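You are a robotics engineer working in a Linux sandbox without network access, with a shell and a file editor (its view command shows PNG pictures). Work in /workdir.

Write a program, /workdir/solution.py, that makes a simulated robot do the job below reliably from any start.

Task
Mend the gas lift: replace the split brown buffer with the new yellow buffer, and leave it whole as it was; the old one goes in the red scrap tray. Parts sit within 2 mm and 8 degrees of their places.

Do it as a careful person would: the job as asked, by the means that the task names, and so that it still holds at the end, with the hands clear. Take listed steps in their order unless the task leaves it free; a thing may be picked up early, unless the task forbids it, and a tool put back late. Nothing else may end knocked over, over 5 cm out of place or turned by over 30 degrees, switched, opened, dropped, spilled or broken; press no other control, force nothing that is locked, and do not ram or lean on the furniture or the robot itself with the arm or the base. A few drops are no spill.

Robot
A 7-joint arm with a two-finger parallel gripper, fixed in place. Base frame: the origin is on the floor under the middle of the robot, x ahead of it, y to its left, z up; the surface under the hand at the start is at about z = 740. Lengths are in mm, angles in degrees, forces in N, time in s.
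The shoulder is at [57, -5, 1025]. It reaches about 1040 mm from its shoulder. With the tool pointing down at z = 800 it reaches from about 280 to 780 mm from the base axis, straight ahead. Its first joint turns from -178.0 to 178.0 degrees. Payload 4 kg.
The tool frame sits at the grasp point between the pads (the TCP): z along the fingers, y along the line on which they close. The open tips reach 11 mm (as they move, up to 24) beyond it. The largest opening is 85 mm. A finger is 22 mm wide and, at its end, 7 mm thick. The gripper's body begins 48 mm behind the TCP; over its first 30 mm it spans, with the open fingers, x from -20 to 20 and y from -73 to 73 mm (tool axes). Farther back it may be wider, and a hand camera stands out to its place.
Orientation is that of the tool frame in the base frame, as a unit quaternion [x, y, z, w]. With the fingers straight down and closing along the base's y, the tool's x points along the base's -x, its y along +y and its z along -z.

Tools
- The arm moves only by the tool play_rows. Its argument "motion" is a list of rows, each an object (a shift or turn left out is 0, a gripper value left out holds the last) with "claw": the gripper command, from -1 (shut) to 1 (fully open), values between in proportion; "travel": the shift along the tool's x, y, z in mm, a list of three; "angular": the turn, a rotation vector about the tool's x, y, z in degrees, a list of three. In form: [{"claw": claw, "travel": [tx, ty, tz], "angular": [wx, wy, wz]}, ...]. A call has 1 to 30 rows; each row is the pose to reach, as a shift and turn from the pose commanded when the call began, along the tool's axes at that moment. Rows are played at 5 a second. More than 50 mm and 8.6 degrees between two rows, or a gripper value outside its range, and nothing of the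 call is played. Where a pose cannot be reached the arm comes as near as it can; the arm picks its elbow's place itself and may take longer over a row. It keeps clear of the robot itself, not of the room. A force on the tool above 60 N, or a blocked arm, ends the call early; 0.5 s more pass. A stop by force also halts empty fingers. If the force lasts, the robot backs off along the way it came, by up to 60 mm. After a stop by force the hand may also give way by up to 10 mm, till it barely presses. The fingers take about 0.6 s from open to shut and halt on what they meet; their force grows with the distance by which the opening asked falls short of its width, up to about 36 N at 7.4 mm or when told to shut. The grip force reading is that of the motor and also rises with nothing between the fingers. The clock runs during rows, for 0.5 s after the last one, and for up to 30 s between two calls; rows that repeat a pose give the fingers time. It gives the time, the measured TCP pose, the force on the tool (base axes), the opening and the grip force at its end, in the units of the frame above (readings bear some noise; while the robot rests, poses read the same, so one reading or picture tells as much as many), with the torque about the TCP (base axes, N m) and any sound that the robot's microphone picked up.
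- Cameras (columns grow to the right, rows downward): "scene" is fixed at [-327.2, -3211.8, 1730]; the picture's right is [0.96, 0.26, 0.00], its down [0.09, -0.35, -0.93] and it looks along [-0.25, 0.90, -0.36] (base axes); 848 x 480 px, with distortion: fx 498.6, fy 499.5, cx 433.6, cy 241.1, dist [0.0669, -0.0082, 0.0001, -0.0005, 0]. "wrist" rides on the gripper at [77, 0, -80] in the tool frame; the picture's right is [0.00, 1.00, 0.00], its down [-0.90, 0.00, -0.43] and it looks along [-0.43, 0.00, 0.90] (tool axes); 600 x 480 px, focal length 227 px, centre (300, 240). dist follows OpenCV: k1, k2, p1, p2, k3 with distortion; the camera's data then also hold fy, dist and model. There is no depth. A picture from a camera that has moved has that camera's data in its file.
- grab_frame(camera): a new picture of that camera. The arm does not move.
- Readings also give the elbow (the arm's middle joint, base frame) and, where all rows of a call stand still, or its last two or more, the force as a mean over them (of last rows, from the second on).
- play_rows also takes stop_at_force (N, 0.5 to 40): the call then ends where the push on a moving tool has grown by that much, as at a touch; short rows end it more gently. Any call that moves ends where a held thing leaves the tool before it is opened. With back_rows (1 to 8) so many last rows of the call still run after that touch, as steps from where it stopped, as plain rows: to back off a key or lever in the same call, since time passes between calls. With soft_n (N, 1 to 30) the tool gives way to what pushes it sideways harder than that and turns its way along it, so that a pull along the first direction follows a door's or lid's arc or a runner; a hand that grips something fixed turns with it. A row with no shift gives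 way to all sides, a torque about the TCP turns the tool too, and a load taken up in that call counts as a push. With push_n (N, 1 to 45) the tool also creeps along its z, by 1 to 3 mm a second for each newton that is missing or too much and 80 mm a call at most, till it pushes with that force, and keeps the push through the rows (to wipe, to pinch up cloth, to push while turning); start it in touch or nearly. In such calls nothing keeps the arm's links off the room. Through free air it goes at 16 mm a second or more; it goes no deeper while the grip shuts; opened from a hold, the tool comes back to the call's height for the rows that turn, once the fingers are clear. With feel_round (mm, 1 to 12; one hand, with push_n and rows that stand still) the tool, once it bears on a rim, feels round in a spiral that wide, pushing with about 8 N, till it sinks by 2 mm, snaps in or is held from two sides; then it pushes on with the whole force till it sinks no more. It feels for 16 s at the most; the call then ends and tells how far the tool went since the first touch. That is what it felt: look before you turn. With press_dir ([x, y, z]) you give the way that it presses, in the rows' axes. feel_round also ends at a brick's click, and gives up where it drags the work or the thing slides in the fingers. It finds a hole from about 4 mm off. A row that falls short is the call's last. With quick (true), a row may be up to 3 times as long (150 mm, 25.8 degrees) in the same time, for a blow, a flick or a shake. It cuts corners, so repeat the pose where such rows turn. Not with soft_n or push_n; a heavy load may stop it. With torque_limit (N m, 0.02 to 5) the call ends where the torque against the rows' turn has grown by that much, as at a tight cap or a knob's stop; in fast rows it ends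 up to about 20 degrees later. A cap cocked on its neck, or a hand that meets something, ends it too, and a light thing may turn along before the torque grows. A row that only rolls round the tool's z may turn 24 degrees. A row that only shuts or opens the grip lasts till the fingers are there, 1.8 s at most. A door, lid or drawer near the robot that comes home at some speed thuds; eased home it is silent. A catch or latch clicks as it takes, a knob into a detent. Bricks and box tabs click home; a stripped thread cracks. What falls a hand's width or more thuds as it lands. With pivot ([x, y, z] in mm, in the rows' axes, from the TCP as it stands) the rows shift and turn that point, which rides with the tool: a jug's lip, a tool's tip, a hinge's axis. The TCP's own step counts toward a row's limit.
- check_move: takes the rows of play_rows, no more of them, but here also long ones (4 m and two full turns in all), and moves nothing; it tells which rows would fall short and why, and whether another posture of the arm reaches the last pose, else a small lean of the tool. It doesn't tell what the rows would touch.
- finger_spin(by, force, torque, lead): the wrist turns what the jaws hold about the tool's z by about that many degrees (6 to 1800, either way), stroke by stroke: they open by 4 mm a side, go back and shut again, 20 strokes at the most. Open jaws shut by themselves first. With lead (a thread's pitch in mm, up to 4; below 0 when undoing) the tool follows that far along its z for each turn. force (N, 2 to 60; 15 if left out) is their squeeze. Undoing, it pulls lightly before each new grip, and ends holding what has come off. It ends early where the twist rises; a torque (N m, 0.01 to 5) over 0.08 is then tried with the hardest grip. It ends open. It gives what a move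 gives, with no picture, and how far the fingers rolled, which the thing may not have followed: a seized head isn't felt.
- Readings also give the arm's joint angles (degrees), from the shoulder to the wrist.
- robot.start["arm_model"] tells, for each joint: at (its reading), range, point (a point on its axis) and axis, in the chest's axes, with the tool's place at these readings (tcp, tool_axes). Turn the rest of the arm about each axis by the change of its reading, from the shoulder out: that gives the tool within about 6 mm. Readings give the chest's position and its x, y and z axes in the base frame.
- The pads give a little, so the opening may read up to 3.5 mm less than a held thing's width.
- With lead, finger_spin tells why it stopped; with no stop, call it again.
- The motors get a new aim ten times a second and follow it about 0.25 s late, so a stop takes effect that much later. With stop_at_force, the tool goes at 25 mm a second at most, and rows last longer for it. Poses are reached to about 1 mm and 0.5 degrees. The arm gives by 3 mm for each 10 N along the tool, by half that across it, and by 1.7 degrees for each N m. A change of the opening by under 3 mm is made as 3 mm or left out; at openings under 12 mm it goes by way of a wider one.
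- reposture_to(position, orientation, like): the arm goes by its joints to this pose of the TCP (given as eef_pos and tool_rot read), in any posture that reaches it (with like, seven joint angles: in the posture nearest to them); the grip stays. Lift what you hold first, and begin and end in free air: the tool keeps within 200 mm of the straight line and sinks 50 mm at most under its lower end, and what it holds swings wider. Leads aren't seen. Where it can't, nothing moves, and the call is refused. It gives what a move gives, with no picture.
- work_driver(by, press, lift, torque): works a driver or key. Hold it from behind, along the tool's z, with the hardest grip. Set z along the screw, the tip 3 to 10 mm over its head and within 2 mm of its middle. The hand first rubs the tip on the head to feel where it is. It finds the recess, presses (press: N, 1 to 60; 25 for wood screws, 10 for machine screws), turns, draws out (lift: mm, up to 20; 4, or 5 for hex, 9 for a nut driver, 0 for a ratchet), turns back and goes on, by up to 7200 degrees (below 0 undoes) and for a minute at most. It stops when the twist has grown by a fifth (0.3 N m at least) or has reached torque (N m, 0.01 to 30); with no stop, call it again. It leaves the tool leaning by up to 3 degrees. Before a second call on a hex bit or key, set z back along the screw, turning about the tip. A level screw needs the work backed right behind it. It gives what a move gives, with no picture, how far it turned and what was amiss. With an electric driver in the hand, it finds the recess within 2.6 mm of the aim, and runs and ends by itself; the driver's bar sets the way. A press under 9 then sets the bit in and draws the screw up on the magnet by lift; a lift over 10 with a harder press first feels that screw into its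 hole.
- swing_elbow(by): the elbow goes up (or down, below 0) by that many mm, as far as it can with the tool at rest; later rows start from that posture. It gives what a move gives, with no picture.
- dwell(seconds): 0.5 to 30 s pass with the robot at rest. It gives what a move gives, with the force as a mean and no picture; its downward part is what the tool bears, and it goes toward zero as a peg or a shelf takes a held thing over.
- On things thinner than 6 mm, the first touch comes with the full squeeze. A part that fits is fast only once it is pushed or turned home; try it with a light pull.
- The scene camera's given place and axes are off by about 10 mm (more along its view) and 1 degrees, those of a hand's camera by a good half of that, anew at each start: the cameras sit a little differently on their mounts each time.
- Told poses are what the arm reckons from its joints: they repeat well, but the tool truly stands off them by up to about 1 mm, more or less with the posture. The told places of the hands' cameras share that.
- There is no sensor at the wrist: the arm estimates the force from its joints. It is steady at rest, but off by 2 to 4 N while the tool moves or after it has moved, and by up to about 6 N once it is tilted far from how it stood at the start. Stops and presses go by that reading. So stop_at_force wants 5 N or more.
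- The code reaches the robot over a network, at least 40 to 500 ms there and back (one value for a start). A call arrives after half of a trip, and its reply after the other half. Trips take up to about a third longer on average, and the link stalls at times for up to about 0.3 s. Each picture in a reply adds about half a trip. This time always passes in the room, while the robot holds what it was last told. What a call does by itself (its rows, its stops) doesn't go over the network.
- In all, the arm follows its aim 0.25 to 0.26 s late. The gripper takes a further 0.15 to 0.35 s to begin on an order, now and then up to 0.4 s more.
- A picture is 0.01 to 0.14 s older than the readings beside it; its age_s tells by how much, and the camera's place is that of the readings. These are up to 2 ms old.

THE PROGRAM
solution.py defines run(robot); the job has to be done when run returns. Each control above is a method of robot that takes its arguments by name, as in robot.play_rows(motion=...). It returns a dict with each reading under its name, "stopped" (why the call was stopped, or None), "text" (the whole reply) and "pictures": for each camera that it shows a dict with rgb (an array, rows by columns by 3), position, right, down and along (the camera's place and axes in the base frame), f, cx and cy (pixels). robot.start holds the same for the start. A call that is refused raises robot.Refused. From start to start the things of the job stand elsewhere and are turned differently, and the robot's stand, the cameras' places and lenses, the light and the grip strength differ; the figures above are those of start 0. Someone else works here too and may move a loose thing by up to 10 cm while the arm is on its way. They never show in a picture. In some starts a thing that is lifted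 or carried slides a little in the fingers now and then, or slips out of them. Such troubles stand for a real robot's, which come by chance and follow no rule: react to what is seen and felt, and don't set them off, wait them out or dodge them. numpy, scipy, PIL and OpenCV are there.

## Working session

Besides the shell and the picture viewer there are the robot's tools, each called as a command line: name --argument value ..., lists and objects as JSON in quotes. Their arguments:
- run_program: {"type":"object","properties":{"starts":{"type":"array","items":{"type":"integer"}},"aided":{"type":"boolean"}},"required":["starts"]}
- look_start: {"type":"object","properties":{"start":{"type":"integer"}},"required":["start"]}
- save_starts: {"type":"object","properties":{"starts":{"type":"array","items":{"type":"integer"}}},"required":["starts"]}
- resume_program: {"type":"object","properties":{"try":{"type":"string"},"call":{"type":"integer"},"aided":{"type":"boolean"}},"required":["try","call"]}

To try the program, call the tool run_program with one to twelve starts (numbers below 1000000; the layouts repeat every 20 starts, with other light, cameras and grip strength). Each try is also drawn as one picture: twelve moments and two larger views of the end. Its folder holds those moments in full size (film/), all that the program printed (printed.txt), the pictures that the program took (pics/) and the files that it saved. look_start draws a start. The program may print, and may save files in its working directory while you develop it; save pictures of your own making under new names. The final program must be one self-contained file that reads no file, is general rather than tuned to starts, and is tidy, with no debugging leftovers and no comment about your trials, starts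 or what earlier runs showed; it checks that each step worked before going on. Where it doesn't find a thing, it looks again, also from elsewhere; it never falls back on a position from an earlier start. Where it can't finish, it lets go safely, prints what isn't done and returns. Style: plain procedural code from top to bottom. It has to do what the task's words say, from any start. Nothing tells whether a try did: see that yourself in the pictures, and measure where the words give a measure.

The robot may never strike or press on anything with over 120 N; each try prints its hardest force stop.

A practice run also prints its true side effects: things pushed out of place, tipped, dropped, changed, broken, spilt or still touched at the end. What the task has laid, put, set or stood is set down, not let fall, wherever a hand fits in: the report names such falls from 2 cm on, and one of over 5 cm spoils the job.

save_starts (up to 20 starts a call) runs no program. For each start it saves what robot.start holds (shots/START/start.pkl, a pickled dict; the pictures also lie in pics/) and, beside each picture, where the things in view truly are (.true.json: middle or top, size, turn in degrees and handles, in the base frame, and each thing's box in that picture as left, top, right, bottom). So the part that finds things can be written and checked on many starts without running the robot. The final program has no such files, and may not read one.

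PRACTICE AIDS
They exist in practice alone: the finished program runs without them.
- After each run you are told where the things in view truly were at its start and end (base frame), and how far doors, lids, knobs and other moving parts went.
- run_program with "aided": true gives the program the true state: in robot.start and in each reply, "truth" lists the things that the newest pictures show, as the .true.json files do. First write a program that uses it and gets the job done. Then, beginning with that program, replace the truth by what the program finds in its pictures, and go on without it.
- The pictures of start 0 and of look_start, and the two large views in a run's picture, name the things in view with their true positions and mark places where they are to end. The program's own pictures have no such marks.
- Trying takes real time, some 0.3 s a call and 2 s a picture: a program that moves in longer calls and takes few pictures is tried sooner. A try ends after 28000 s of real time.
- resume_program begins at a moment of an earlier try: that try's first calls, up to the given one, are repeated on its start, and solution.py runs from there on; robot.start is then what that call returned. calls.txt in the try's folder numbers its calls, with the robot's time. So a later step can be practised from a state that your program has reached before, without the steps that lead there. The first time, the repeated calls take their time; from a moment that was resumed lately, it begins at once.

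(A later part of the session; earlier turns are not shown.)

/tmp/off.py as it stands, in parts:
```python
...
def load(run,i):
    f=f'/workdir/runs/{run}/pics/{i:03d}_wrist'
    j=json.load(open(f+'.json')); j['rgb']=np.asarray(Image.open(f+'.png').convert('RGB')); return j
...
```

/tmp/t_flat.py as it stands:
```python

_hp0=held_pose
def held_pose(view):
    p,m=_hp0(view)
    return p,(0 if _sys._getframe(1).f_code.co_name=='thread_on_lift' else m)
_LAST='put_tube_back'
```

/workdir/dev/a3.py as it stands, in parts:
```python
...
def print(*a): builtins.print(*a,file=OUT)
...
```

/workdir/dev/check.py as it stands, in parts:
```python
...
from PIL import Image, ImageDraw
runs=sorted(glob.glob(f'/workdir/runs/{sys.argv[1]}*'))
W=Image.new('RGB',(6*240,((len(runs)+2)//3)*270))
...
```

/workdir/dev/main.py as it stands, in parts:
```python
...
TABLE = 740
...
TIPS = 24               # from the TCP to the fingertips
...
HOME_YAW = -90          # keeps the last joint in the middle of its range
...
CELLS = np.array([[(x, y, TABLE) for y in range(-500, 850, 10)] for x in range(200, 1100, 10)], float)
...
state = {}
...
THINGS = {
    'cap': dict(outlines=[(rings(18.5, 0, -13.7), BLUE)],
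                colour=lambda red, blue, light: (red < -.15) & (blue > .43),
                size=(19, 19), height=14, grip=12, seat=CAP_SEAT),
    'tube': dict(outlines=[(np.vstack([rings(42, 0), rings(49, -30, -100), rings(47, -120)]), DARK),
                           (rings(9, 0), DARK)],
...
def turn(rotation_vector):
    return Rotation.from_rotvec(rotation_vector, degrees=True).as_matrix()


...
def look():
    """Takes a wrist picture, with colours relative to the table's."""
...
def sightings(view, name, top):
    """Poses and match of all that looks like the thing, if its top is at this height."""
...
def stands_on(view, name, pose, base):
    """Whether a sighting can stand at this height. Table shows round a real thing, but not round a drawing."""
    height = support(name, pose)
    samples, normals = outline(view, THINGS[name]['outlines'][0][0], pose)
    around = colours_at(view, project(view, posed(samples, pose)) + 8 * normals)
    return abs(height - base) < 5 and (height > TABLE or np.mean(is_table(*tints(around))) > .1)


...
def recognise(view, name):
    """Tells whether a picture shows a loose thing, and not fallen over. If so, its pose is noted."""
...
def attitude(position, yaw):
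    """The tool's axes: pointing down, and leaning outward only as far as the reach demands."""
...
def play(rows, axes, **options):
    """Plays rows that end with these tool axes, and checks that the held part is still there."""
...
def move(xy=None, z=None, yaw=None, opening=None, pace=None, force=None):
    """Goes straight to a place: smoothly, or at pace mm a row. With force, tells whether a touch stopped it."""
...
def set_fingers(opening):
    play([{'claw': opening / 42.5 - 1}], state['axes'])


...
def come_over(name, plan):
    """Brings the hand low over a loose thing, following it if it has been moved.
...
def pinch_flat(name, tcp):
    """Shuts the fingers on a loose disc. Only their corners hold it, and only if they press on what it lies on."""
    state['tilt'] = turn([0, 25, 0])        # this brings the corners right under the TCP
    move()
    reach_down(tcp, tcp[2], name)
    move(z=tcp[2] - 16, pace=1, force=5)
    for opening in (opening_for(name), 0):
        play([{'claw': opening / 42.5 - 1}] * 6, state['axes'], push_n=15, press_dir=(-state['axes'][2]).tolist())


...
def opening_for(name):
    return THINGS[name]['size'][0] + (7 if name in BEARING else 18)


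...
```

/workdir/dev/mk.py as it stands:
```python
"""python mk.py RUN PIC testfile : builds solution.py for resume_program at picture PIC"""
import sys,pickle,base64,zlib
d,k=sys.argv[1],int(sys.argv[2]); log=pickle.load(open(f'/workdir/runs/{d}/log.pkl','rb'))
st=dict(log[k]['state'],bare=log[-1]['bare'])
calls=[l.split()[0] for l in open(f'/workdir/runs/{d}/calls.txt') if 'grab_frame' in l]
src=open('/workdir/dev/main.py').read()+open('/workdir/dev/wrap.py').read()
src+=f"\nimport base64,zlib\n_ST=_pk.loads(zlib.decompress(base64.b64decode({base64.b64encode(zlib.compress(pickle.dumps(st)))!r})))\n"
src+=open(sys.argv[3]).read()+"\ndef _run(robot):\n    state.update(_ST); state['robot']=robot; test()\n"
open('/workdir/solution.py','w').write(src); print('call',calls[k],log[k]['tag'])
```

run_program --starts '[96000,96104,96206,96417,96509]' --aided true

```text
start 96000: the program ran to its end; ended at 496 s after 289 calls; force stops 0; side effects: none; picture: runs/065_start96000/film.png
truly, at the start (base frame, mm): outer tube middle [556.0, 50.0, 852.0], turned -90.0 degrees; retaining cap middle [556.0, 50.0, 920.0], turned -90.0 degrees; scrap top [647.0, -199.0, 744.0], turned 33.0 degrees
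truly, at the end (base frame, mm): yellow buffer middle [556.0, 51.0, 861.0], turned 48.0 degrees; bearing washer middle [556.0, 50.0, 901.0], turned -90.0 degrees; ball cage middle [556.0, 50.0, 904.0], turned -90.0 degrees; bearing washer middle [556.0, 50.0, 908.0], turned -150.0 degrees; outer tube middle [380.0, 280.0, 800.0], turned -90.0 degrees; retaining cap middle [400.0, 59.0, 747.0], turned -90.0 degrees; split brown buffer middle [648.0, -200.0, 755.0], turned -65.0 degrees; scrap top [647.0, -199.0, 744.0], turned 33.0 degrees; parking board middle [526.0, 270.0, 759.0], turned -90.0 degrees; red scrap tray middle [647.0, -199.0, 757.0], turned 33.0 degrees; leaflet middle [773.0, 391.0, 873.0], turned -77.0 degrees
!! Setback the washer was aslant in the fingers
!! Setback the fingers did not close on the washer
!! Setback the washer slipped out of the fingers
!! Unfinished test ends
Stopped because test ends. Not done:  stop, put cap back, press cap home.

start 96104: the program ran to its end; ended at 502 s after 265 calls; force stops 0; side effects: none; picture: runs/065_start96104/film.png
truly, at the start (base frame, mm): yellow buffer middle [683.0, -45.0, 751.0], turned -165.0 degrees; outer tube middle [706.0, 50.0, 852.0], turned -90.0 degrees; retaining cap middle [706.0, 50.0, 920.0], turned -90.0 degrees; scrap top [917.0, -81.0, 744.0], turned -75.0 degrees
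truly, at the end (base frame, mm): yellow buffer middle [706.0, 50.0, 861.0], turned 35.0 degrees; bearing washer middle [706.0, 50.0, 901.0], turned -101.0 degrees; ball cage middle [706.0, 50.0, 904.0], turned -102.0 degrees; bearing washer middle [706.0, 50.0, 908.0], turned -89.0 degrees; outer tube middle [520.0, 280.0, 800.0], turned -90.0 degrees; retaining cap middle [540.0, 68.0, 747.0], turned -5.0 degrees; split brown buffer middle [912.0, -81.0, 755.0], turned 175.0 degrees; scrap top [918.0, -81.0, 744.0], turned -75.0 degrees; parking board middle [676.0, 270.0, 759.0], turned -90.0 degrees; red scrap tray middle [918.0, -81.0, 757.0], turned -75.0 degrees; leaflet middle [954.0, 358.0, 873.0], turned -86.0 degrees
!! Setback the washer was aslant in the fingers
!! Unfinished test ends
Stopped because test ends. Not done:  stop, put cap back, press cap home.

start 96206: the program ran to its end; ended at 425 s after 273 calls; force stops 1, the hardest at 60 N; side effects: none; picture: runs/065_start96206/film.png
truly, at the start (base frame, mm): yellow buffer middle [664.0, 7.0, 751.0], turned 73.0 degrees; outer tube middle [656.0, 150.0, 852.0], turned -90.0 degrees; retaining cap middle [656.0, 150.0, 920.0], turned -90.0 degrees; scrap top [611.0, -151.0, 744.0], turned 15.0 degrees; red scrap tray middle [611.0, -151.0, 757.0], turned 15.0 degrees
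truly, at the end (base frame, mm): yellow buffer middle [656.0, 150.0, 861.0], turned 73.0 degrees; bearing washer middle [656.0, 150.0, 901.0], turned -90.0 degrees; ball cage middle [656.0, 150.0, 904.0], turned -90.0 degrees; bearing washer middle [656.0, 150.0, 908.0], turned -79.0 degrees; outer tube middle [481.0, 360.0, 800.0], turned -90.0 degrees; retaining cap middle [501.0, 160.0, 747.0], turned -90.0 degrees; split brown buffer middle [610.0, -149.0, 755.0], turned -80.0 degrees; scrap top [611.0, -151.0, 744.0], turned 15.0 degrees; parking board middle [626.0, 370.0, 759.0], turned -90.0 degrees; red scrap tray middle [611.0, -151.0, 757.0], turned 15.0 degrees; leaflet middle [933.0, 398.0, 873.0], turned -83.0 degrees
!! Setback the washer was aslant in the fingers
!! Setback the washer slipped out of the fingers
!! Unfinished test ends
Stopped because test ends. Not done:  stop, put cap back, press cap home.

start 96417: the program ran to its end; ended at 427 s after 256 calls; force stops 0; side effects: none; picture: runs/065_start96417/film.png
truly, at the start (base frame, mm): yellow buffer middle [697.0, -70.0, 751.0], turned 121.0 degrees; outer tube middle [606.0, 100.0, 852.0], turned -90.0 degrees; retaining cap middle [606.0, 100.0, 920.0], turned -90.0 degrees; scrap top [571.0, -84.0, 744.0], turned 66.0 degrees
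truly, at the end (base frame, mm): yellow buffer middle [606.0, 100.0, 861.0], turned 121.0 degrees; bearing washer middle [606.0, 100.0, 901.0], turned -90.0 degrees; ball cage middle [606.0, 100.0, 904.0], turned -90.0 degrees; bearing washer middle [606.0, 100.0, 908.0], turned -87.0 degrees; outer tube middle [420.0, 320.0, 800.0], turned -90.0 degrees; retaining cap middle [440.0, 99.0, 747.0], turned -90.0 degrees; split brown buffer middle [570.0, -83.0, 755.0], turned -30.0 degrees; scrap top [571.0, -84.0, 744.0], turned 66.0 degrees; red scrap tray middle [571.0, -84.0, 757.0], turned 66.0 degrees; parking board middle [576.0, 320.0, 759.0], turned -90.0 degrees; leaflet middle [814.0, 434.0, 873.0], turned -85.0 degrees
!! Setback the washer was aslant in the fingers
!! Setback the washer slipped out of the fingers
!! Unfinished test ends
Stopped because test ends. Not done:  stop, put cap back, press cap home.

start 96509: the program ran to its end; ended at 447 s after 258 calls; force stops 0; side effects: none; picture: runs/065_start96509/film.png
truly, at the start (base frame, mm): yellow buffer middle [700.0, 29.0, 751.0], turned -25.0 degrees; outer tube middle [606.0, 150.0, 852.0], turned -90.0 degrees; retaining cap middle [606.0, 150.0, 920.0], turned -90.0 degrees; scrap top [454.0, 40.0, 744.0], turned -33.0 degrees
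truly, at the end (base frame, mm): yellow buffer middle [606.0, 150.0, 861.0], turned -25.0 degrees; bearing washer middle [606.0, 150.0, 901.0], turned -90.0 degrees; ball cage middle [606.0, 150.0, 904.0], turned -90.0 degrees; bearing washer middle [606.0, 150.0, 908.0], turned -82.0 degrees; outer tube middle [420.0, 360.0, 800.0], turned -90.0 degrees; retaining cap middle [440.0, 240.0, 747.0], turned -90.0 degrees; split brown buffer middle [455.0, 42.0, 755.0], turned -115.0 degrees; scrap top [454.0, 40.0, 744.0], turned -33.0 degrees; red scrap tray middle [454.0, 40.0, 757.0], turned -33.0 degrees; parking board middle [576.0, 370.0, 759.0], turned -90.0 degrees; leaflet middle [898.0, 394.0, 873.0], turned -96.0 degrees
!! Setback the washer was aslant in the fingers
!! Setback the fingers did not close on the washer
!! Unfinished test ends
Stopped because test ends. Not done:  stop, put cap back, press cap home.
```

```bash
cd /workdir/runs; for r in 96206 96000 96417 96509; do echo == $r; n=$(grep -n 'aslant' 065_start$r/log.txt | head -1 | cut -d: -f1); tail -n +$n 065_start$r/log.txt | grep -E "pinch_flat |pinch_flat/move.*stopped|!!|left|limit|> take" | sed -E 's/^ +[a-z_\/]*\/([a-z_]+\/[a-z_]+) /\1 /' | cut -c1-125 | head -14; done
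```

```text
== 96206
!! Setback the washer was aslant in the fingers
pinch_flat/move 369.0 [540.4, 19.9, 765.7] F [-0.6, -1.1, 0.3] w 31.6 g 0.0 stopped in row 12: the force on the tool changed 
take/pinch_flat 370.7 [541.7, 20.0, 765.9] F [-2.8, -0.8, 13.1] w 28.5 g 3.8  
take/pinch_flat 372.9 [541.4, 19.7, 766.3] F [-2.7, -1.8, 15.7] w 23.6 g 35.2  
   > take ('washer', 'grasp', [0.07, 0.41, -23.95], 'vs', [-0.77, 0.11, -23.95], [0.62])
travel/move 374.0 [542.6, 19.1, 768.5] F [-0.7, -1.9, 4.0] w 3.7 g 0.1 stopped in row 2: the force on the tool passed its lim
!! Setback the washer slipped out of the fingers
pinch_flat/move 401.0 [571.3, 28.4, 765.9] F [-1.0, -0.9, 2.0] w 31.3 g 0.2 stopped in row 12: the force on the tool changed 
take/pinch_flat 402.8 [571.7, 28.5, 765.7] F [-4.0, -2.5, 14.9] w 31.9 g 2.0  
take/pinch_flat 405.0 [571.7, 28.4, 766.3] F [-4.1, -2.6, 13.8] w 23.2 g 33.3  
   > take ('washer', 'grasp', [-0.29, 0.53, -23.78], 'vs', [-0.87, 0.11, -23.78], [0.6])
!! Unfinished test ends
== 96000
!! Setback the washer was aslant in the fingers
pinch_flat/move 393.8 [439.9, -79.5, 766.0] F [-0.3, -0.1, 1.9] w 31.6 g 0.1 stopped in row 13: the force on the tool changed
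take/pinch_flat 395.7 [440.1, -79.4, 765.9] F [-0.9, 1.0, 15.5] w 32.0 g 1.0  
take/pinch_flat 398.4 [439.9, -80.6, 766.3] F [-2.3, -0.2, 17.0] w 0.0 g 25.4  
!! Setback the fingers did not close on the washer
pinch_flat/move 429.5 [439.2, -93.8, 766.1] F [0.5, 1.4, 2.4] w 31.2 g 0.1 stopped in row 11: the force on the tool changed b
take/pinch_flat 431.4 [439.6, -93.8, 765.9] F [-1.6, 2.0, 16.3] w 32.0 g 1.8  
take/pinch_flat 434.4 [440.8, -94.2, 766.4] F [-0.7, 0.4, 14.6] w 23.2 g 34.5  
   > take ('washer', 'grasp', [-0.62, 0.87, -23.58], 'vs', [-0.95, -0.07, -23.58], [0.61])
travel/move 437.4 [439.4, -93.4, 901.0] F [0.0, 0.2, -0.6] w 0.0 g 25.9 stopped in row 10: the held thing left the tool; the 
!! Setback the washer slipped out of the fingers
pinch_flat/move 467.7 [473.3, -137.2, 766.0] F [0.4, 0.5, 3.4] w 31.6 g 0.2 stopped in row 11: the force on the tool changed 
take/pinch_flat 469.6 [473.6, -137.2, 765.8] F [-0.2, 1.7, 13.8] w 32.0 g 1.3  
take/pinch_flat 472.1 [474.3, -138.1, 766.7] F [-0.5, 0.9, 16.4] w 24.0 g 35.0  
== 96417
!! Setback the washer was aslant in the fingers
pinch_flat/move 403.0 [419.8, -20.2, 765.8] F [-2.5, 0.8, 3.5] w 31.5 g 0.0 stopped in row 11: the force on the tool changed 
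take/pinch_flat 404.9 [419.9, -20.1, 765.7] F [-4.1, 1.1, 15.9] w 31.5 g 1.0  
take/pinch_flat 407.7 [420.4, -20.6, 766.3] F [-2.9, 0.9, 15.7] w 24.1 g 37.7  
   > take ('washer', 'grasp', [-0.28, 0.0, -23.75], 'vs', [-0.85, -0.51, -23.75], [0.63])
!! Setback the washer slipped out of the fingers
!! Unfinished test ends
== 96509
!! Setback the washer was aslant in the fingers
pinch_flat/move 388.8 [620.1, -41.1, 765.8] F [-0.2, -0.2, -0.6] w 30.8 g 0.1 stopped in row 12: the force on the tool change
take/pinch_flat 390.7 [621.2, -40.9, 765.5] F [-5.2, 0.0, 15.5] w 31.9 g 2.6  
take/pinch_flat 393.2 [622.6, -43.4, 768.6] F [-3.0, -0.7, 16.3] w 11.2 g 4.6  
!! Setback the fingers did not close on the washer
pinch_flat/move 422.6 [619.5, -39.9, 765.5] F [0.6, 1.0, 0.2] w 30.8 g 0.1 stopped in row 13: the force on the tool changed b
take/pinch_flat 424.5 [620.0, -39.9, 765.3] F [-2.5, 1.7, 14.7] w 31.9 g 2.4  
take/pinch_flat 426.8 [620.4, -40.8, 766.1] F [-2.7, 0.7, 16.1] w 23.2 g 25.2  
   > take ('washer', 'grasp', [-0.08, 2.19, -23.68], 'vs', [-0.51, 1.84, -23.68], [0.62])
!! Unfinished test ends
```

```bash
cd /workdir; cat > /tmp/x5.py <<'E'
def test():
    R=state['robot']; name='washer'; res={}
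    for rep in range(5):
      for tilt,shut,push in ((25,0,15),(25,21,15),(12,0,15),(12,21,15),(40,0,15),(40,21,15),(25,21,8)):
        state['tilt']=np.eye(3); set_fingers(42); move(z=TABLE+60)
        if not recognise(look(),name): come_over(name,lambda p:(p[:3],p[2]+45,HOME_YAW))
        pose=state['at'][name]; move(pose,TABLE+60,HOME_YAW); recognise(look(),name); pose=state['at'][name]
        state['tilt']=turn([0,tilt,0]); off=attitude(pose[:3],HOME_YAW)@[-11,0,TIPS]
        tcp=np.append(pose[:2],TABLE+6)-off
        move(tcp,tcp[2]+20,opening=31); move(tcp,tcp[2],pace=5); move(z=tcp[2]-16,pace=1,force=5)
        d=-state['axes'][2]; o='c'
        try:
            for op in (31,shut): r=play([{'claw':op/42.5-1}]*6,state['axes'],push_n=push,press_dir=d.tolist())
            z2=state['tcp'][2]
            if state['width']>21.9:
                r2=R.play_rows(motion=[{'travel':(-d*h).tolist()} for h in (6,12,18,24,24,24,12,24,12,24,24,24,24,24,24,24,24,24,24,24)]); state['tcp']=np.array(r2['eef_pos'],float)
                o='F' if 'limit' in (r2['stopped'] or '') else 'H' if r2['gripper_width']>21.9 and not r2['stopped'] else 's'
                if o=='H': move(z=z2+2,pace=5)
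        except Exception as e: o='X'
        res[tilt,shut,push]=res.get((tilt,shut,push),'')+o
        set_fingers(42); move(z=TABLE+60)
      if rep in(2,4): print(res)
E
k=$(grep "PIC.*thread_on_lift/park" runs/065_start96417/log.txt | head -1 | cut -d' ' -f2); python dev/mk.py 065_start96417 $k /tmp/x5.py
```

```text
call 219 put_bearing_back/thread_on_lift/park
```

resume_program --try "065_start96417" --call 219 --aided true

```text
start 96417: the program ran to its end; ended at 1175 s after 489 calls; force stops 0; side effects: none; picture: runs/066_start96417/film.png
truly, at the start (base frame, mm): yellow buffer middle [697.0, -70.0, 751.0], turned 121.0 degrees; outer tube middle [606.0, 100.0, 852.0], turned -90.0 degrees; retaining cap middle [606.0, 100.0, 920.0], turned -90.0 degrees; scrap top [571.0, -84.0, 744.0], turned 66.0 degrees
truly, at the end (base frame, mm): bearing washer middle [421.0, -3.0, 741.0], turned -75.0 degrees; outer tube middle [420.0, 320.0, 800.0], turned -90.0 degrees; retaining cap middle [440.0, 99.0, 747.0], turned -90.0 degrees; split brown buffer middle [570.0, -83.0, 755.0], turned -30.0 degrees; red scrap tray middle [571.0, -84.0, 757.0], turned 66.0 degrees; parking board middle [576.0, 320.0, 759.0], turned -90.0 degrees
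{(25, 0, 15): 'sHH', (25, 21, 15): 'HHH', (12, 0, 15): 'HHH', (12, 21, 15): 'HHH', (40, 0, 15): 'HHH', (40, 21, 15): 'HHH', (25, 21, 8): 'HHH'}
{(25, 0, 15): 'sHHHH', (25, 21, 15): 'HHHHH', (12, 0, 15): 'HHHHH', (12, 21, 15): 'HHHHH', (40, 0, 15): 'HHHHH', (40, 21, 15): 'HHHHH', (25, 21, 8): 'HHHHH'}
```

```bash
cd /workdir; python - <<'E'
s=open('dev/main.py').read()
def rep(a,b):
    global s
    assert s.count(a)==1,a
    s=s.replace(a,b)
rep("    for opening in (opening_for(name), 0):\n","    for opening in (opening_for(name), THINGS[name]['size'][0] - 4.5):      # a hard squeeze would pop it out\n")
open('dev/main.py','w').write(s)
E
cat dev/main.py dev/wrap.py /tmp/t_flat.py > solution.py; awk 'length>120' dev/main.py | wc -l
cat > /tmp/fp.py <<'E'
import sys,glob,pickle,cv2,numpy as np
sys.path.insert(0,'/workdir/dev')
import main as m
from main import state
class R:
    def grab_frame(s,camera): return {'pictures':{'wrist':s.pic}}
r=R(); F={'washer':[],'cage':[]}; n=0
for d in sorted(glob.glob('runs/041*')+glob.glob('runs/060*'))[:22]:
    try: log=pickle.load(open(d+'/log.pkl','rb'))
    except Exception: continue
    st=[e['state'] for e in log if 'board' in e['state']['at'] and 'tray' in e['state']['at']][0]
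    for e in log[:5]:
        state.clear(); state.update(st); state['robot']=r; state['bare']=np.zeros(m.CELLS.shape[:2],bool)
        r.pic=dict(e['pic'],rgb=cv2.imdecode(e['pic']['rgb'],1)); v=m.look(); n+=1
        for name in F:
            for b in (m.TABLE,m.BOARD_TOP):
                F[name]+=[round(float(q),2) for p,q in m.sightings(v,name,b+m.THINGS[name]['height']) if m.stands_on(v,name,p,b)]
print(n,'views with no loose disc; best false matches',{k:sorted(v)[::-1][:5] for k,v in F.items()})
E
python /tmp/fp.py
```

```text
0
80 views with no loose disc; best false matches {'washer': [0.57, 0.55, 0.53, 0.53, 0.52], 'cage': [1.0, 1.0, 1.0, 1.0, 1.0]}
```

run_program --starts '[96000,96206,96509]' --aided true

```text
start 96000: the program ran to its end; ended at 417 s after 233 calls; force stops 0; side effects: none; picture: runs/067_start96000/film.png
truly, at the start (base frame, mm): outer tube middle [556.0, 50.0, 852.0], turned -90.0 degrees; retaining cap middle [556.0, 50.0, 920.0], turned -90.0 degrees; scrap top [647.0, -199.0, 744.0], turned 33.0 degrees
truly, at the end (base frame, mm): yellow buffer middle [557.0, 50.0, 861.0], turned 48.0 degrees; bearing washer middle [556.0, 50.0, 901.0], turned -90.0 degrees; ball cage middle [556.0, 50.0, 904.0], turned -89.0 degrees; bearing washer middle [556.0, 50.0, 908.0], turned -85.0 degrees; outer tube middle [380.0, 280.0, 800.0], turned -90.0 degrees; retaining cap middle [400.0, 60.0, 747.0], turned -103.0 degrees; split brown buffer middle [647.0, -199.0, 755.0], turned -65.0 degrees; scrap top [647.0, -199.0, 744.0], turned 33.0 degrees; parking board middle [526.0, 270.0, 759.0], turned -90.0 degrees; red scrap tray middle [647.0, -199.0, 757.0], turned 33.0 degrees; leaflet middle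 [773.0, 391.0, 873.0], turned -77.0 degrees
!! Setback the washer was aslant in the fingers
!! Unfinished test ends
Stopped because test ends. Not done:  stop, put cap back, press cap home.

start 96206: the program ran to its end; ended at 387 s after 247 calls; force stops 0; side effects: none; picture: runs/067_start96206/film.png
truly, at the start (base frame, mm): yellow buffer middle [664.0, 7.0, 751.0], turned 73.0 degrees; outer tube middle [656.0, 150.0, 852.0], turned -90.0 degrees; retaining cap middle [656.0, 150.0, 920.0], turned -90.0 degrees; scrap top [611.0, -151.0, 744.0], turned 15.0 degrees; red scrap tray middle [611.0, -151.0, 757.0], turned 15.0 degrees
truly, at the end (base frame, mm): yellow buffer middle [656.0, 150.0, 861.0], turned 73.0 degrees; bearing washer middle [656.0, 150.0, 901.0], turned -90.0 degrees; ball cage middle [656.0, 150.0, 904.0], turned -90.0 degrees; bearing washer middle [656.0, 150.0, 908.0], turned -86.0 degrees; outer tube middle [481.0, 381.0, 800.0], turned -90.0 degrees; retaining cap middle [501.0, 160.0, 747.0], turned -90.0 degrees; split brown buffer middle [611.0, -149.0, 755.0], turned -80.0 degrees; scrap top [611.0, -151.0, 744.0], turned 15.0 degrees; parking board middle [626.0, 370.0, 759.0], turned -90.0 degrees; red scrap tray middle [611.0, -151.0, 757.0], turned 15.0 degrees; leaflet middle [933.0, 398.0, 873.0], turned -83.0 degrees
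!! Setback the washer was aslant in the fingers
!! Unfinished test ends
Stopped because test ends. Not done:  stop, put cap back, press cap home.

start 96509: the program ran to its end; ended at 520 s after 315 calls; force stops 0; side effects: none; picture: runs/067_start96509/film.png
truly, at the start (base frame, mm): yellow buffer middle [700.0, 29.0, 751.0], turned -25.0 degrees; outer tube middle [606.0, 150.0, 852.0], turned -90.0 degrees; retaining cap middle [606.0, 150.0, 920.0], turned -90.0 degrees; scrap top [454.0, 40.0, 744.0], turned -33.0 degrees
truly, at the end (base frame, mm): yellow buffer middle [606.0, 150.0, 861.0], turned -25.0 degrees; bearing washer middle [606.0, 150.0, 901.0], turned -90.0 degrees; ball cage middle [606.0, 150.0, 904.0], turned -90.0 degrees; bearing washer middle [606.0, 150.0, 908.0], turned -94.0 degrees; outer tube middle [420.0, 360.0, 800.0], turned -90.0 degrees; retaining cap middle [440.0, 240.0, 747.0], turned -90.0 degrees; split brown buffer middle [456.0, 42.0, 755.0], turned -115.0 degrees; scrap top [454.0, 40.0, 744.0], turned -33.0 degrees; red scrap tray middle [454.0, 40.0, 757.0], turned -33.0 degrees; parking board middle [576.0, 370.0, 759.0], turned -90.0 degrees; leaflet middle [898.0, 394.0, 873.0], turned -96.0 degrees
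!! Setback the washer was aslant in the fingers
!! Setback the washer slipped out of the fingers
!! Setback the washer slipped out of the fingers
!! Setback the washer slipped out of the fingers
!! Unfinished test ends
Stopped because test ends. Not done:  stop, put cap back, press cap home.
```

```bash
cd /workdir; cat > /tmp/fp2.py <<'E'
import sys,glob,pickle,cv2,numpy as np
sys.path.insert(0,'/workdir/dev')
import main as m
from main import state
class R:
    def grab_frame(s,camera): return {'pictures':{'wrist':s.pic}}
r=R(); F=[]; n=0
for d in ['runs/059_start92010']+sorted(glob.glob('runs/063*')):
    log=pickle.load(open(d+'/log.pkl','rb'))
    for e in [e for e in log if 'fetch_discs' in e['tag'] and 'search_for' in e['tag']][:16]:
        state.clear(); state.update(e['state']); state['robot']=r; state['bare']=np.zeros(m.CELLS.shape[:2],bool)
        r.pic=dict(e['pic'],rgb=cv2.imdecode(e['pic']['rgb'],1)); v=m.look(); n+=1
        for b in (m.TABLE,m.BOARD_TOP):
            F+=[round(float(q),2) for p,q in m.sightings(v,'cage',b+4) if m.stands_on(v,'cage',p,b)]
print(n,'search views; best false cage matches',sorted(F)[::-1][:8])
E
python /tmp/fp2.py; cp dev/main.py solution.py; cp dev/main.py dev/main_v6.py; diff dev/main_v5.py solution.py | grep '^>' | cut -c1-125
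```

```text
52 search views; best false cage matches [0.53, 0.52, 0.52, 0.52, 0.47, 0.47, 0.46, 0.42]
> # How the colour changes from outside to inside an outline; ANY takes every change, HUE also a faint one of hue
> ANY = np.eye(3) / 1.7
> HUE = ANY + 3 * (np.eye(3) - 1 / 3)
>     outlines = [(shape['outlines'][0][0], HUE), *shape['outlines'][1:], (rings(8.5, -.5), HUE)]
>     return dict(shape, outlines=outlines, grip=TIPS + 7, match=.66)
>     return np.linalg.norm(step @ change, axis=-1) if np.ndim(change) == 2 else step @ change
>     """Where the held part is now, and its match. It is measured afresh if it has slid in the fingers."""
>         slid, match = fit(view, outlines, guess, [1, 2, 8, 0, 0, 0], (3, 2, 2))
>         pose = slid if match > .45 else expected
>     return pose, match
> def pinch_flat(name, tcp):
>     """Shuts the fingers on a loose disc. Only their corners hold it, and only if they press on what it lies on."""
>     state['tilt'] = turn([0, 25, 0])        # this brings the corners right under the TCP
>     move()
>     reach_down(tcp, tcp[2], name)
>     move(z=tcp[2] - 16, pace=1, force=5)
>     for opening in (opening_for(name), THINGS[name]['size'][0] - 4.5):      # a hard squeeze would pop it out
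>         play([{'claw': opening / 42.5 - 1}] * 6, state['axes'], push_n=15, press_dir=(-state['axes'][2]).tolist())
> 
> 
>     if name in BEARING:
>         pinch_flat(name, tcp)
>         reach_down(tcp, tcp[2], name)
>             pose, _ = held_pose(view)
>         if state['tcp'][2] < lowest + 4.5 or held_pose(look())[0][2] - height < seat + slack:
>     if state['held'] == ('washer',) and held_pose(look())[1] < .6:
>         state['held'] = 'washer'
>         park(state['lift'])     # let go on the table, it lies flat
>         raise Setback('the washer was aslant in the fingers')
```

run_program --starts '[97004,97105,97206,97307,97408,97509,97610,97711,97812,97913,98014,98115]'

```text
start 97004: the program ran to its end; ended at 423 s after 273 calls; force stops 0; side effects: none; picture: runs/068_start97004/film.png
truly, at the start (base frame, mm): yellow buffer middle [683.0, -45.0, 751.0], turned -165.0 degrees; outer tube middle [706.0, 50.0, 852.0], turned -90.0 degrees; retaining cap middle [706.0, 50.0, 920.0], turned -90.0 degrees; scrap top [917.0, -81.0, 744.0], turned -75.0 degrees
truly, at the end (base frame, mm): outer tube middle [706.0, 50.0, 852.0], turned -101.0 degrees; retaining cap middle [706.0, 50.0, 920.0], turned -4.0 degrees; split brown buffer middle [915.0, -79.0, 755.0], turned 177.0 degrees; scrap top [918.0, -82.0, 744.0], turned -75.0 degrees; parking board middle [676.0, 270.0, 759.0], turned -90.0 degrees; red scrap tray middle [918.0, -82.0, 757.0], turned -75.0 degrees
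The gas lift has its new buffer and is whole again; the old buffer is in the scrap tray.

start 97105: the program ran to its end; ended at 516 s after 260 calls; force stops 0; side effects: none; picture: runs/068_start97105/film.png
truly, at the start (base frame, mm): yellow buffer middle [546.0, 140.0, 751.0], turned -22.0 degrees; outer tube middle [656.0, 100.0, 852.0], turned -90.0 degrees; retaining cap middle [656.0, 100.0, 920.0], turned -90.0 degrees
truly, at the end (base frame, mm): outer tube middle [656.0, 100.0, 852.0], turned -125.0 degrees; retaining cap middle [656.0, 100.0, 920.0], turned -90.0 degrees; split brown buffer middle [707.0, -37.0, 755.0], turned -85.0 degrees; scrap top [707.0, -37.0, 744.0], turned 10.0 degrees; red scrap tray middle [707.0, -37.0, 757.0], turned 10.0 degrees; parking board middle [626.0, 320.0, 759.0], turned -90.0 degrees; leaflet middle [831.0, 369.0, 873.0], turned -106.0 degrees
The gas lift has its new buffer and is whole again; the old buffer is in the scrap tray.

start 97206: the program ran to its end; ended at 428 s after 267 calls; force stops 0; side effects: none; picture: runs/068_start97206/film.png
truly, at the start (base frame, mm): yellow buffer middle [664.0, 7.0, 751.0], turned 73.0 degrees; outer tube middle [656.0, 150.0, 852.0], turned -90.0 degrees; retaining cap middle [656.0, 150.0, 920.0], turned -90.0 degrees; scrap top [611.0, -151.0, 744.0], turned 15.0 degrees
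truly, at the end (base frame, mm): outer tube middle [656.0, 151.0, 852.0], turned -90.0 degrees; retaining cap middle [656.0, 150.0, 920.0], turned -90.0 degrees; split brown buffer middle [611.0, -151.0, 755.0], turned -80.0 degrees; scrap top [611.0, -151.0, 744.0], turned 15.0 degrees; parking board middle [626.0, 370.0, 759.0], turned -90.0 degrees; red scrap tray middle [611.0, -151.0, 757.0], turned 15.0 degrees; leaflet middle [933.0, 398.0, 873.0], turned -83.0 degrees
The gas lift has its new buffer and is whole again; the old buffer is in the scrap tray.

start 97307: the program ran to its end; ended at 485 s after 266 calls; force stops 0; side effects: none; picture: runs/068_start97307/film.png
truly, at the start (base frame, mm): yellow buffer middle [405.0, 73.0, 751.0], turned -37.0 degrees; outer tube middle [556.0, 150.0, 852.0], turned -90.0 degrees; retaining cap middle [556.0, 150.0, 920.0], turned -90.0 degrees; scrap top [604.0, -99.0, 744.0], turned -160.0 degrees; red scrap tray middle [604.0, -99.0, 757.0], turned -160.0 degrees
truly, at the end (base frame, mm): outer tube middle [555.0, 150.0, 852.0], turned -90.0 degrees; retaining cap middle [556.0, 150.0, 920.0], turned -90.0 degrees; split brown buffer middle [605.0, -100.0, 755.0], turned -75.0 degrees; scrap top [604.0, -99.0, 744.0], turned -160.0 degrees; parking board middle [526.0, 370.0, 759.0], turned -90.0 degrees; red scrap tray middle [604.0, -99.0, 757.0], turned -160.0 degrees; leaflet middle [798.0, 403.0, 873.0], turned -76.0 degrees
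The gas lift has its new buffer and is whole again; the old buffer is in the scrap tray.

start 97408: the program ran to its end; ended at 514 s after 261 calls; force stops 0; side effects: none; picture: runs/068_start97408/film.png
truly, at the start (base frame, mm): yellow buffer middle [656.0, -64.0, 751.0], turned 80.0 degrees; outer tube middle [556.0, 100.0, 852.0], turned -90.0 degrees; retaining cap middle [556.0, 100.0, 920.0], turned -90.0 degrees; scrap top [469.0, -98.0, 744.0], turned 112.0 degrees; red scrap tray middle [469.0, -98.0, 757.0], turned 112.0 degrees
truly, at the end (base frame, mm): outer tube middle [556.0, 100.0, 852.0], turned -90.0 degrees; retaining cap middle [556.0, 100.0, 920.0], turned -90.0 degrees; split brown buffer middle [468.0, -98.0, 755.0], turned -150.0 degrees; scrap top [469.0, -98.0, 744.0], turned 112.0 degrees; red scrap tray middle [469.0, -98.0, 757.0], turned 112.0 degrees; parking board middle [526.0, 320.0, 759.0], turned -90.0 degrees; leaflet middle [819.0, 368.0, 873.0], turned -73.0 degrees
The gas lift has its new buffer and is whole again; the old buffer is in the scrap tray.

start 97509: the program ran to its end; ended at 539 s after 311 calls; force stops 0; side effects: gl tube on the floor; picture: runs/068_start97509/film.png
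truly, at the start (base frame, mm): yellow buffer middle [700.0, 29.0, 751.0], turned -25.0 degrees; outer tube middle [606.0, 150.0, 852.0], turned -90.0 degrees; retaining cap middle [606.0, 150.0, 920.0], turned -90.0 degrees; scrap top [454.0, 40.0, 744.0], turned -33.0 degrees; red scrap tray middle [454.0, 40.0, 757.0], turned -33.0 degrees
truly, at the end (base frame, mm): yellow buffer middle [605.0, 150.0, 861.0], turned -25.0 degrees; bearing washer middle [606.0, 150.0, 901.0], turned -90.0 degrees; ball cage middle [606.0, 149.0, 904.0], turned -90.0 degrees; bearing washer middle [606.0, 150.0, 908.0], turned -90.0 degrees; outer tube middle [301.0, -343.0, 25.0], turned 74.0 degrees; retaining cap middle [439.0, 239.0, 747.0], turned -90.0 degrees
Stopped because the fallen tube does not stay in sight. Not done: put tube back, put cap back, press cap home.

start 97610: the program ran to its end; ended at 396 s after 268 calls; force stops 0; side effects: none; picture: runs/068_start97610/film.png
truly, at the start (base frame, mm): yellow buffer middle [646.0, -157.0, 751.0], turned -10.0 degrees; outer tube middle [606.0, 50.0, 852.0], turned -90.0 degrees
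truly, at the end (base frame, mm): outer tube middle [606.0, 50.0, 852.0], turned -85.0 degrees; retaining cap middle [606.0, 50.0, 920.0], turned -90.0 degrees; split brown buffer middle [764.0, -103.0, 755.0], turned -30.0 degrees; scrap top [763.0, -102.0, 744.0], turned -113.0 degrees; leaflet middle [768.0, 306.0, 873.0], turned -88.0 degrees; red scrap tray middle [763.0, -102.0, 757.0], turned -113.0 degrees; parking board middle [576.0, 270.0, 759.0], turned -90.0 degrees
The gas lift has its new buffer and is whole again; the old buffer is in the scrap tray.

start 97711: the program ran to its end; ended at 424 s after 258 calls; force stops 0; side effects: none; picture: runs/068_start97711/film.png
truly, at the start (base frame, mm): yellow buffer middle [647.0, -72.0, 751.0], turned 121.0 degrees; outer tube middle [556.0, 150.0, 852.0], turned -90.0 degrees; retaining cap middle [556.0, 150.0, 920.0], turned -90.0 degrees; scrap top [429.0, -10.0, 744.0], turned -124.0 degrees; red scrap tray middle [429.0, -10.0, 757.0], turned -124.0 degrees
truly, at the end (base frame, mm): outer tube middle [557.0, 150.0, 852.0], turned -90.0 degrees; retaining cap middle [556.0, 150.0, 920.0], turned -90.0 degrees; split brown buffer middle [430.0, -9.0, 755.0], turned -40.0 degrees; scrap top [429.0, -10.0, 744.0], turned -124.0 degrees; red scrap tray middle [429.0, -10.0, 757.0], turned -124.0 degrees; parking board middle [526.0, 370.0, 759.0], turned -90.0 degrees; leaflet middle [835.0, 381.0, 873.0], turned -95.0 degrees
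The gas lift has its new buffer and is whole again; the old buffer is in the scrap tray.

start 97812: the program ran to its end; ended at 412 s after 281 calls; force stops 0; side effects: none; picture: runs/068_start97812/film.png
truly, at the start (base frame, mm): yellow buffer middle [436.0, -110.0, 751.0], turned -142.0 degrees; outer tube middle [556.0, 0.0, 852.0], turned -90.0 degrees; retaining cap middle [556.0, 0.0, 920.0], turned -90.0 degrees; scrap top [605.0, -158.0, 744.0], turned 106.0 degrees
truly, at the end (base frame, mm): outer tube middle [556.0, 1.0, 852.0], turned -90.0 degrees; retaining cap middle [556.0, 0.0, 920.0], turned -90.0 degrees; split brown buffer middle [603.0, -159.0, 755.0], turned -160.0 degrees; scrap top [605.0, -158.0, 744.0], turned 106.0 degrees; red scrap tray middle [605.0, -158.0, 757.0], turned 106.0 degrees; leaflet middle [795.0, 172.0, 873.0], turned -91.0 degrees; parking board middle [526.0, 220.0, 759.0], turned -90.0 degrees
The gas lift has its new buffer and is whole again; the old buffer is in the scrap tray.

start 97913: the program ran to its end; ended at 419 s after 271 calls; force stops 0; side effects: none; picture: runs/068_start97913/film.png
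truly, at the start (base frame, mm): yellow buffer middle [434.0, -72.0, 751.0], turned 158.0 degrees; outer tube middle [556.0, 0.0, 852.0], turned -90.0 degrees; retaining cap middle [556.0, 0.0, 920.0], turned -90.0 degrees
truly, at the end (base frame, mm): outer tube middle [556.0, 0.0, 852.0], turned -90.0 degrees; retaining cap middle [556.0, 0.0, 920.0], turned -90.0 degrees; split brown buffer middle [659.0, -148.0, 755.0], turned 175.0 degrees; scrap top [655.0, -147.0, 744.0], turned -101.0 degrees; red scrap tray middle [655.0, -147.0, 757.0], turned -101.0 degrees; parking board middle [526.0, 220.0, 759.0], turned -90.0 degrees; leaflet middle [839.0, 243.0, 873.0], turned -102.0 degrees
The gas lift has its new buffer and is whole again; the old buffer is in the scrap tray.

start 98014: the program ran to its end; ended at 419 s after 272 calls; force stops 0; side effects: none; picture: runs/068_start98014/film.png
truly, at the start (base frame, mm): yellow buffer middle [505.0, -30.0, 751.0], turned 83.0 degrees; outer tube middle [606.0, 150.0, 852.0], turned -90.0 degrees; retaining cap middle [606.0, 150.0, 920.0], turned -90.0 degrees; scrap top [732.0, -73.0, 744.0], turned -120.0 degrees
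truly, at the end (base frame, mm): outer tube middle [606.0, 150.0, 852.0], turned -90.0 degrees; retaining cap middle [606.0, 150.0, 920.0], turned -103.0 degrees; split brown buffer middle [734.0, -74.0, 755.0], turned -35.0 degrees; scrap top [732.0, -73.0, 744.0], turned -120.0 degrees; parking board middle [576.0, 370.0, 759.0], turned -90.0 degrees; red scrap tray middle [732.0, -73.0, 757.0], turned -120.0 degrees; leaflet middle [845.0, 414.0, 873.0], turned -110.0 degrees
The gas lift has its new buffer and is whole again; the old buffer is in the scrap tray.

start 98115: the program ran to its end; ended at 417 s after 261 calls; force stops 0; side effects: none; picture: runs/068_start98115/film.png
truly, at the start (base frame, mm): outer tube middle [656.0, 100.0, 852.0], turned -90.0 degrees; retaining cap middle [656.0, 100.0, 920.0], turned -90.0 degrees; scrap top [789.0, -37.0, 744.0], turned 141.0 degrees
truly, at the end (base frame, mm): outer tube middle [656.0, 100.0, 852.0], turned -85.0 degrees; retaining cap middle [656.0, 100.0, 920.0], turned -90.0 degrees; split brown buffer middle [788.0, -37.0, 755.0], turned -133.0 degrees; scrap top [789.0, -37.0, 744.0], turned 141.0 degrees; red scrap tray middle [789.0, -37.0, 757.0], turned 141.0 degrees; parking board middle [626.0, 320.0, 759.0], turned -90.0 degrees
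The gas lift has its new buffer and is whole again; the old buffer is in the scrap tray.
```

```bash
cd /workdir/runs/068_start97509; python - <<'E'
import glob,json
from PIL import Image, ImageDraw
fs=sorted(glob.glob('pics/*_wrist.png'))
P={f:json.load(open(f[:-4]+'.json'))['position'] for f in fs}
print(' | '.join(f"{f[5:8]} {[round(v) for v in P[f]]}" for f in fs[-34:]))
sel=fs[-30::2][:15]
W=Image.new('RGB',(5*270,3*216))
for k,f in enumerate(sel):
    im=Image.open(f).convert('RGB').resize((270,216),Image.LANCZOS)
    ImageDraw.Draw(im).text((4,4),f[5:8],fill=(255,0,0)); W.paste(im,((k%5)*270,(k//5)*216))
W.save('/tmp/m.png')
E
```

```text
264 [419, 459, 916] | 271 [420, 459, 1055] | 274 [420, 368, 1150] | 276 [420, 268, 1150] | 278 [561, 17, 1150] | 281 [560, 136, 1151] | 283 [560, 258, 1150] | 285 [540, 376, 1150] | 287 [474, 591, 1156] | 289 [358, 654, 1154] | 293 [227, 491, 1055] | 297 [227, 401, 1150] | 300 [110, 529, 1054] | 303 [187, 517, 1150] | 305 [188, 415, 1150] | 307 [560, 17, 1151] | 310 [560, 137, 1151] | 312 [560, 257, 1150] | 314 [540, 377, 1150] | 316 [475, 590, 1155] | 318 [357, 653, 1154] | 321 [227, 488, 1054] | 324 [226, 400, 1150] | 328 [110, 524, 1055] | 331 [186, 513, 1150] | 333 [188, 412, 1150] | 335 [560, 17, 1151] | 337 [560, 137, 1151] | 339 [560, 257, 1150] | 341 [540, 376, 1150] | 344 [474, 591, 1156] | 346 [357, 653, 1154] | 349 [228, 490, 1055] | 352 [227, 402, 1150]
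```

View /tmp/m.png

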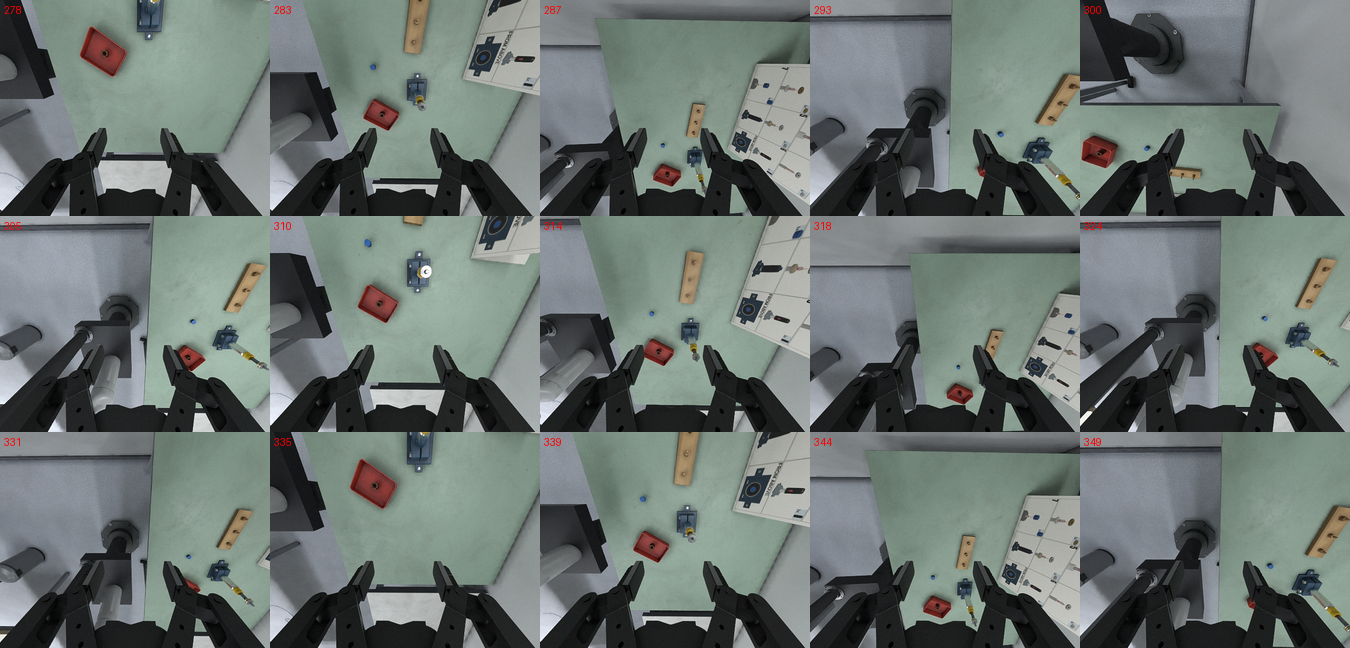

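```bash
cd /workdir/runs/068_start97509; python - <<'E'
import glob,json
from PIL import Image, ImageDraw
W=Image.new('RGB',(4*330,264))
fs=sorted(glob.glob('pics/*_wrist.png')); i=fs.index('pics/264_wrist.png')
for k,f in enumerate(fs[i-1:i+3]):
    im=Image.open(f).convert('RGB').resize((330,264),Image.LANCZOS)
    ImageDraw.Draw(im).text((4,4),f[5:8],fill=(255,0,0)); W.paste(im,(k*330,0))
W.save('/tmp/m2.png')
n=[k for k,l in enumerate(open('calls.txt')) if 'grab_frame' in l][i-1]
print(''.join(open('calls.txt').readlines()[n-1:n+7]).replace('\n','; '))
E
cd /workdir; python dev/check.py 068 | cut -c1-110; python -c "
from PIL import Image
a=Image.open('/tmp/m.png').resize((1080,810)); b=Image.open('/tmp/m2.png').resize((1080,216))
W=Image.new('RGB',(1080,1026)); W.paste(b,(0,0)); W.paste(a,(0,216)); W.save('/tmp/m3.png')"
```

```text
225 399.5 s play_rows; 226 399.8 s grab_frame; 227 402.9 s play_rows; 228 404.6 s play_rows; 229 405.6 s play_rows; 230 407.1 s play_rows; 231 408.2 s play_rows; 232 409.3 s play_rows; 
97004 81 pictures; later search views from high up: ['078', '255']
97105 79 pictures; later search views from high up: ['072', '253']
97206 83 pictures; later search views from high up: ['068', '252']
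97307 81 pictures; later search views from high up: ['071', '256']
97408 79 pictures; later search views from high up: ['071', '246']Traceback (most recent call last):
  File "/workdir/dev/check.py", line 15, in <module>
    k=[k for k in near if yellow(k)>.08][-1]
      ~~~~~~~~~~~~~~~~~~~~~~~~~~~~~~~~~~^^^^
IndexError: list index out of range
```

View /tmp/m3.png

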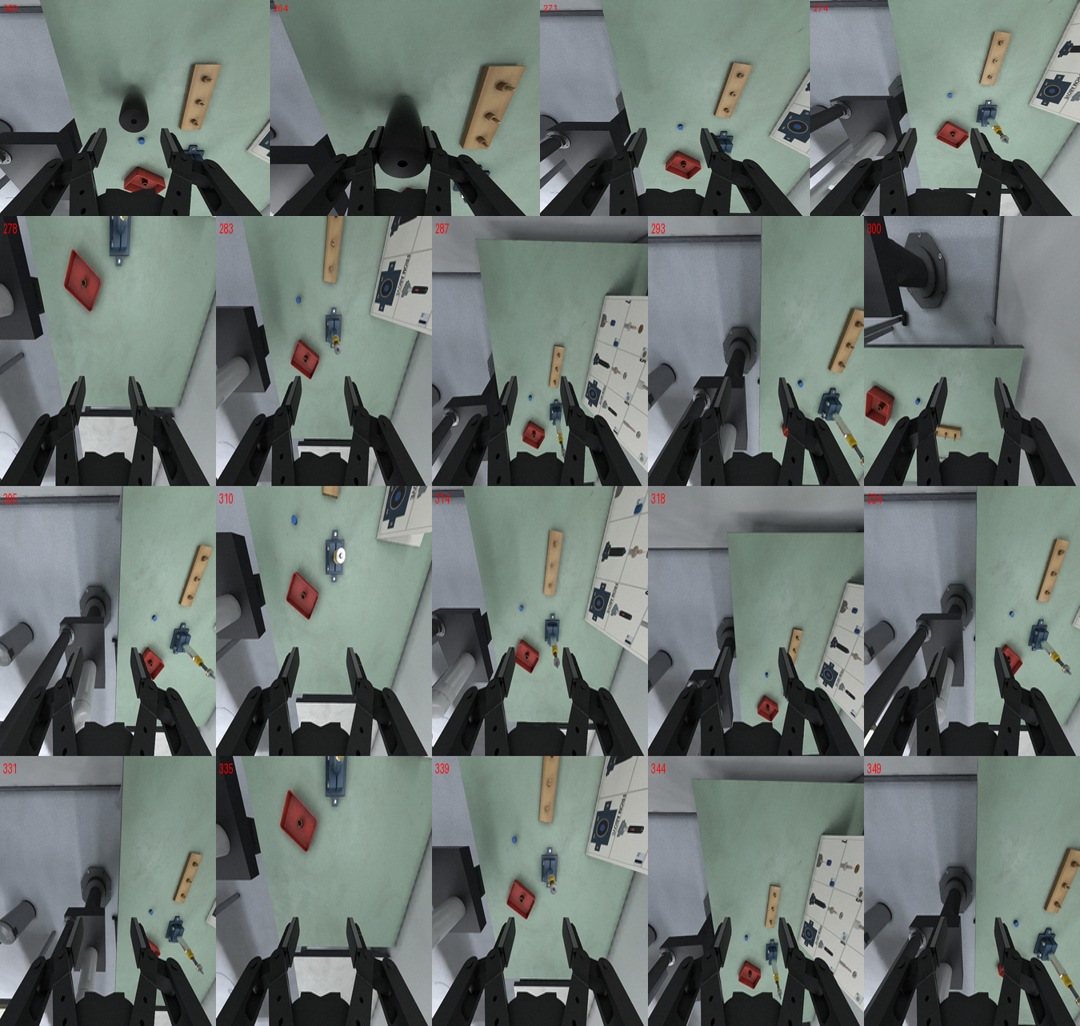

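```bash
cd /workdir; sed -i "s#^runs=sorted(glob.glob(f'/workdir/runs/{sys.argv\[1\]}\*'))#runs=[r for r in sorted(glob.glob(f'/workdir/runs/{sys.argv[1]}*')) if 'Stopped' not in open(r+'/printed.txt').read()]#" dev/check.py; python dev/check.py 068 | tail -6 | cut -c1-90; python -c "
from PIL import Image
Image.open('/tmp/m.png').resize((1080,810),Image.LANCZOS).save('/tmp/m3.png')"; cmp solution.py runs/068_start98115/solution.py && echo "solution.py is the file that was tried"; grep -nE "open\(|truth|_DROPS|import " solution.py | grep -v is_open
```

```text
97610 83 pictures; later search views from high up: ['067', '250']
97711 78 pictures; later search views from high up: ['069', '244']
97812 88 pictures; later search views from high up: ['068', '261']
97913 84 pictures; later search views from high up: ['068', '251']
98014 84 pictures; later search views from high up: ['068', '263']
98115 79 pictures; later search views from high up: ['068', '254']
solution.py is the file that was tried
10:import cv2
11:import numpy as np
12:from scipy.ndimage import binary_opening, map_coordinates
13:from scipy.optimize import least_squares
14:from scipy.spatial.transform import Rotation
```

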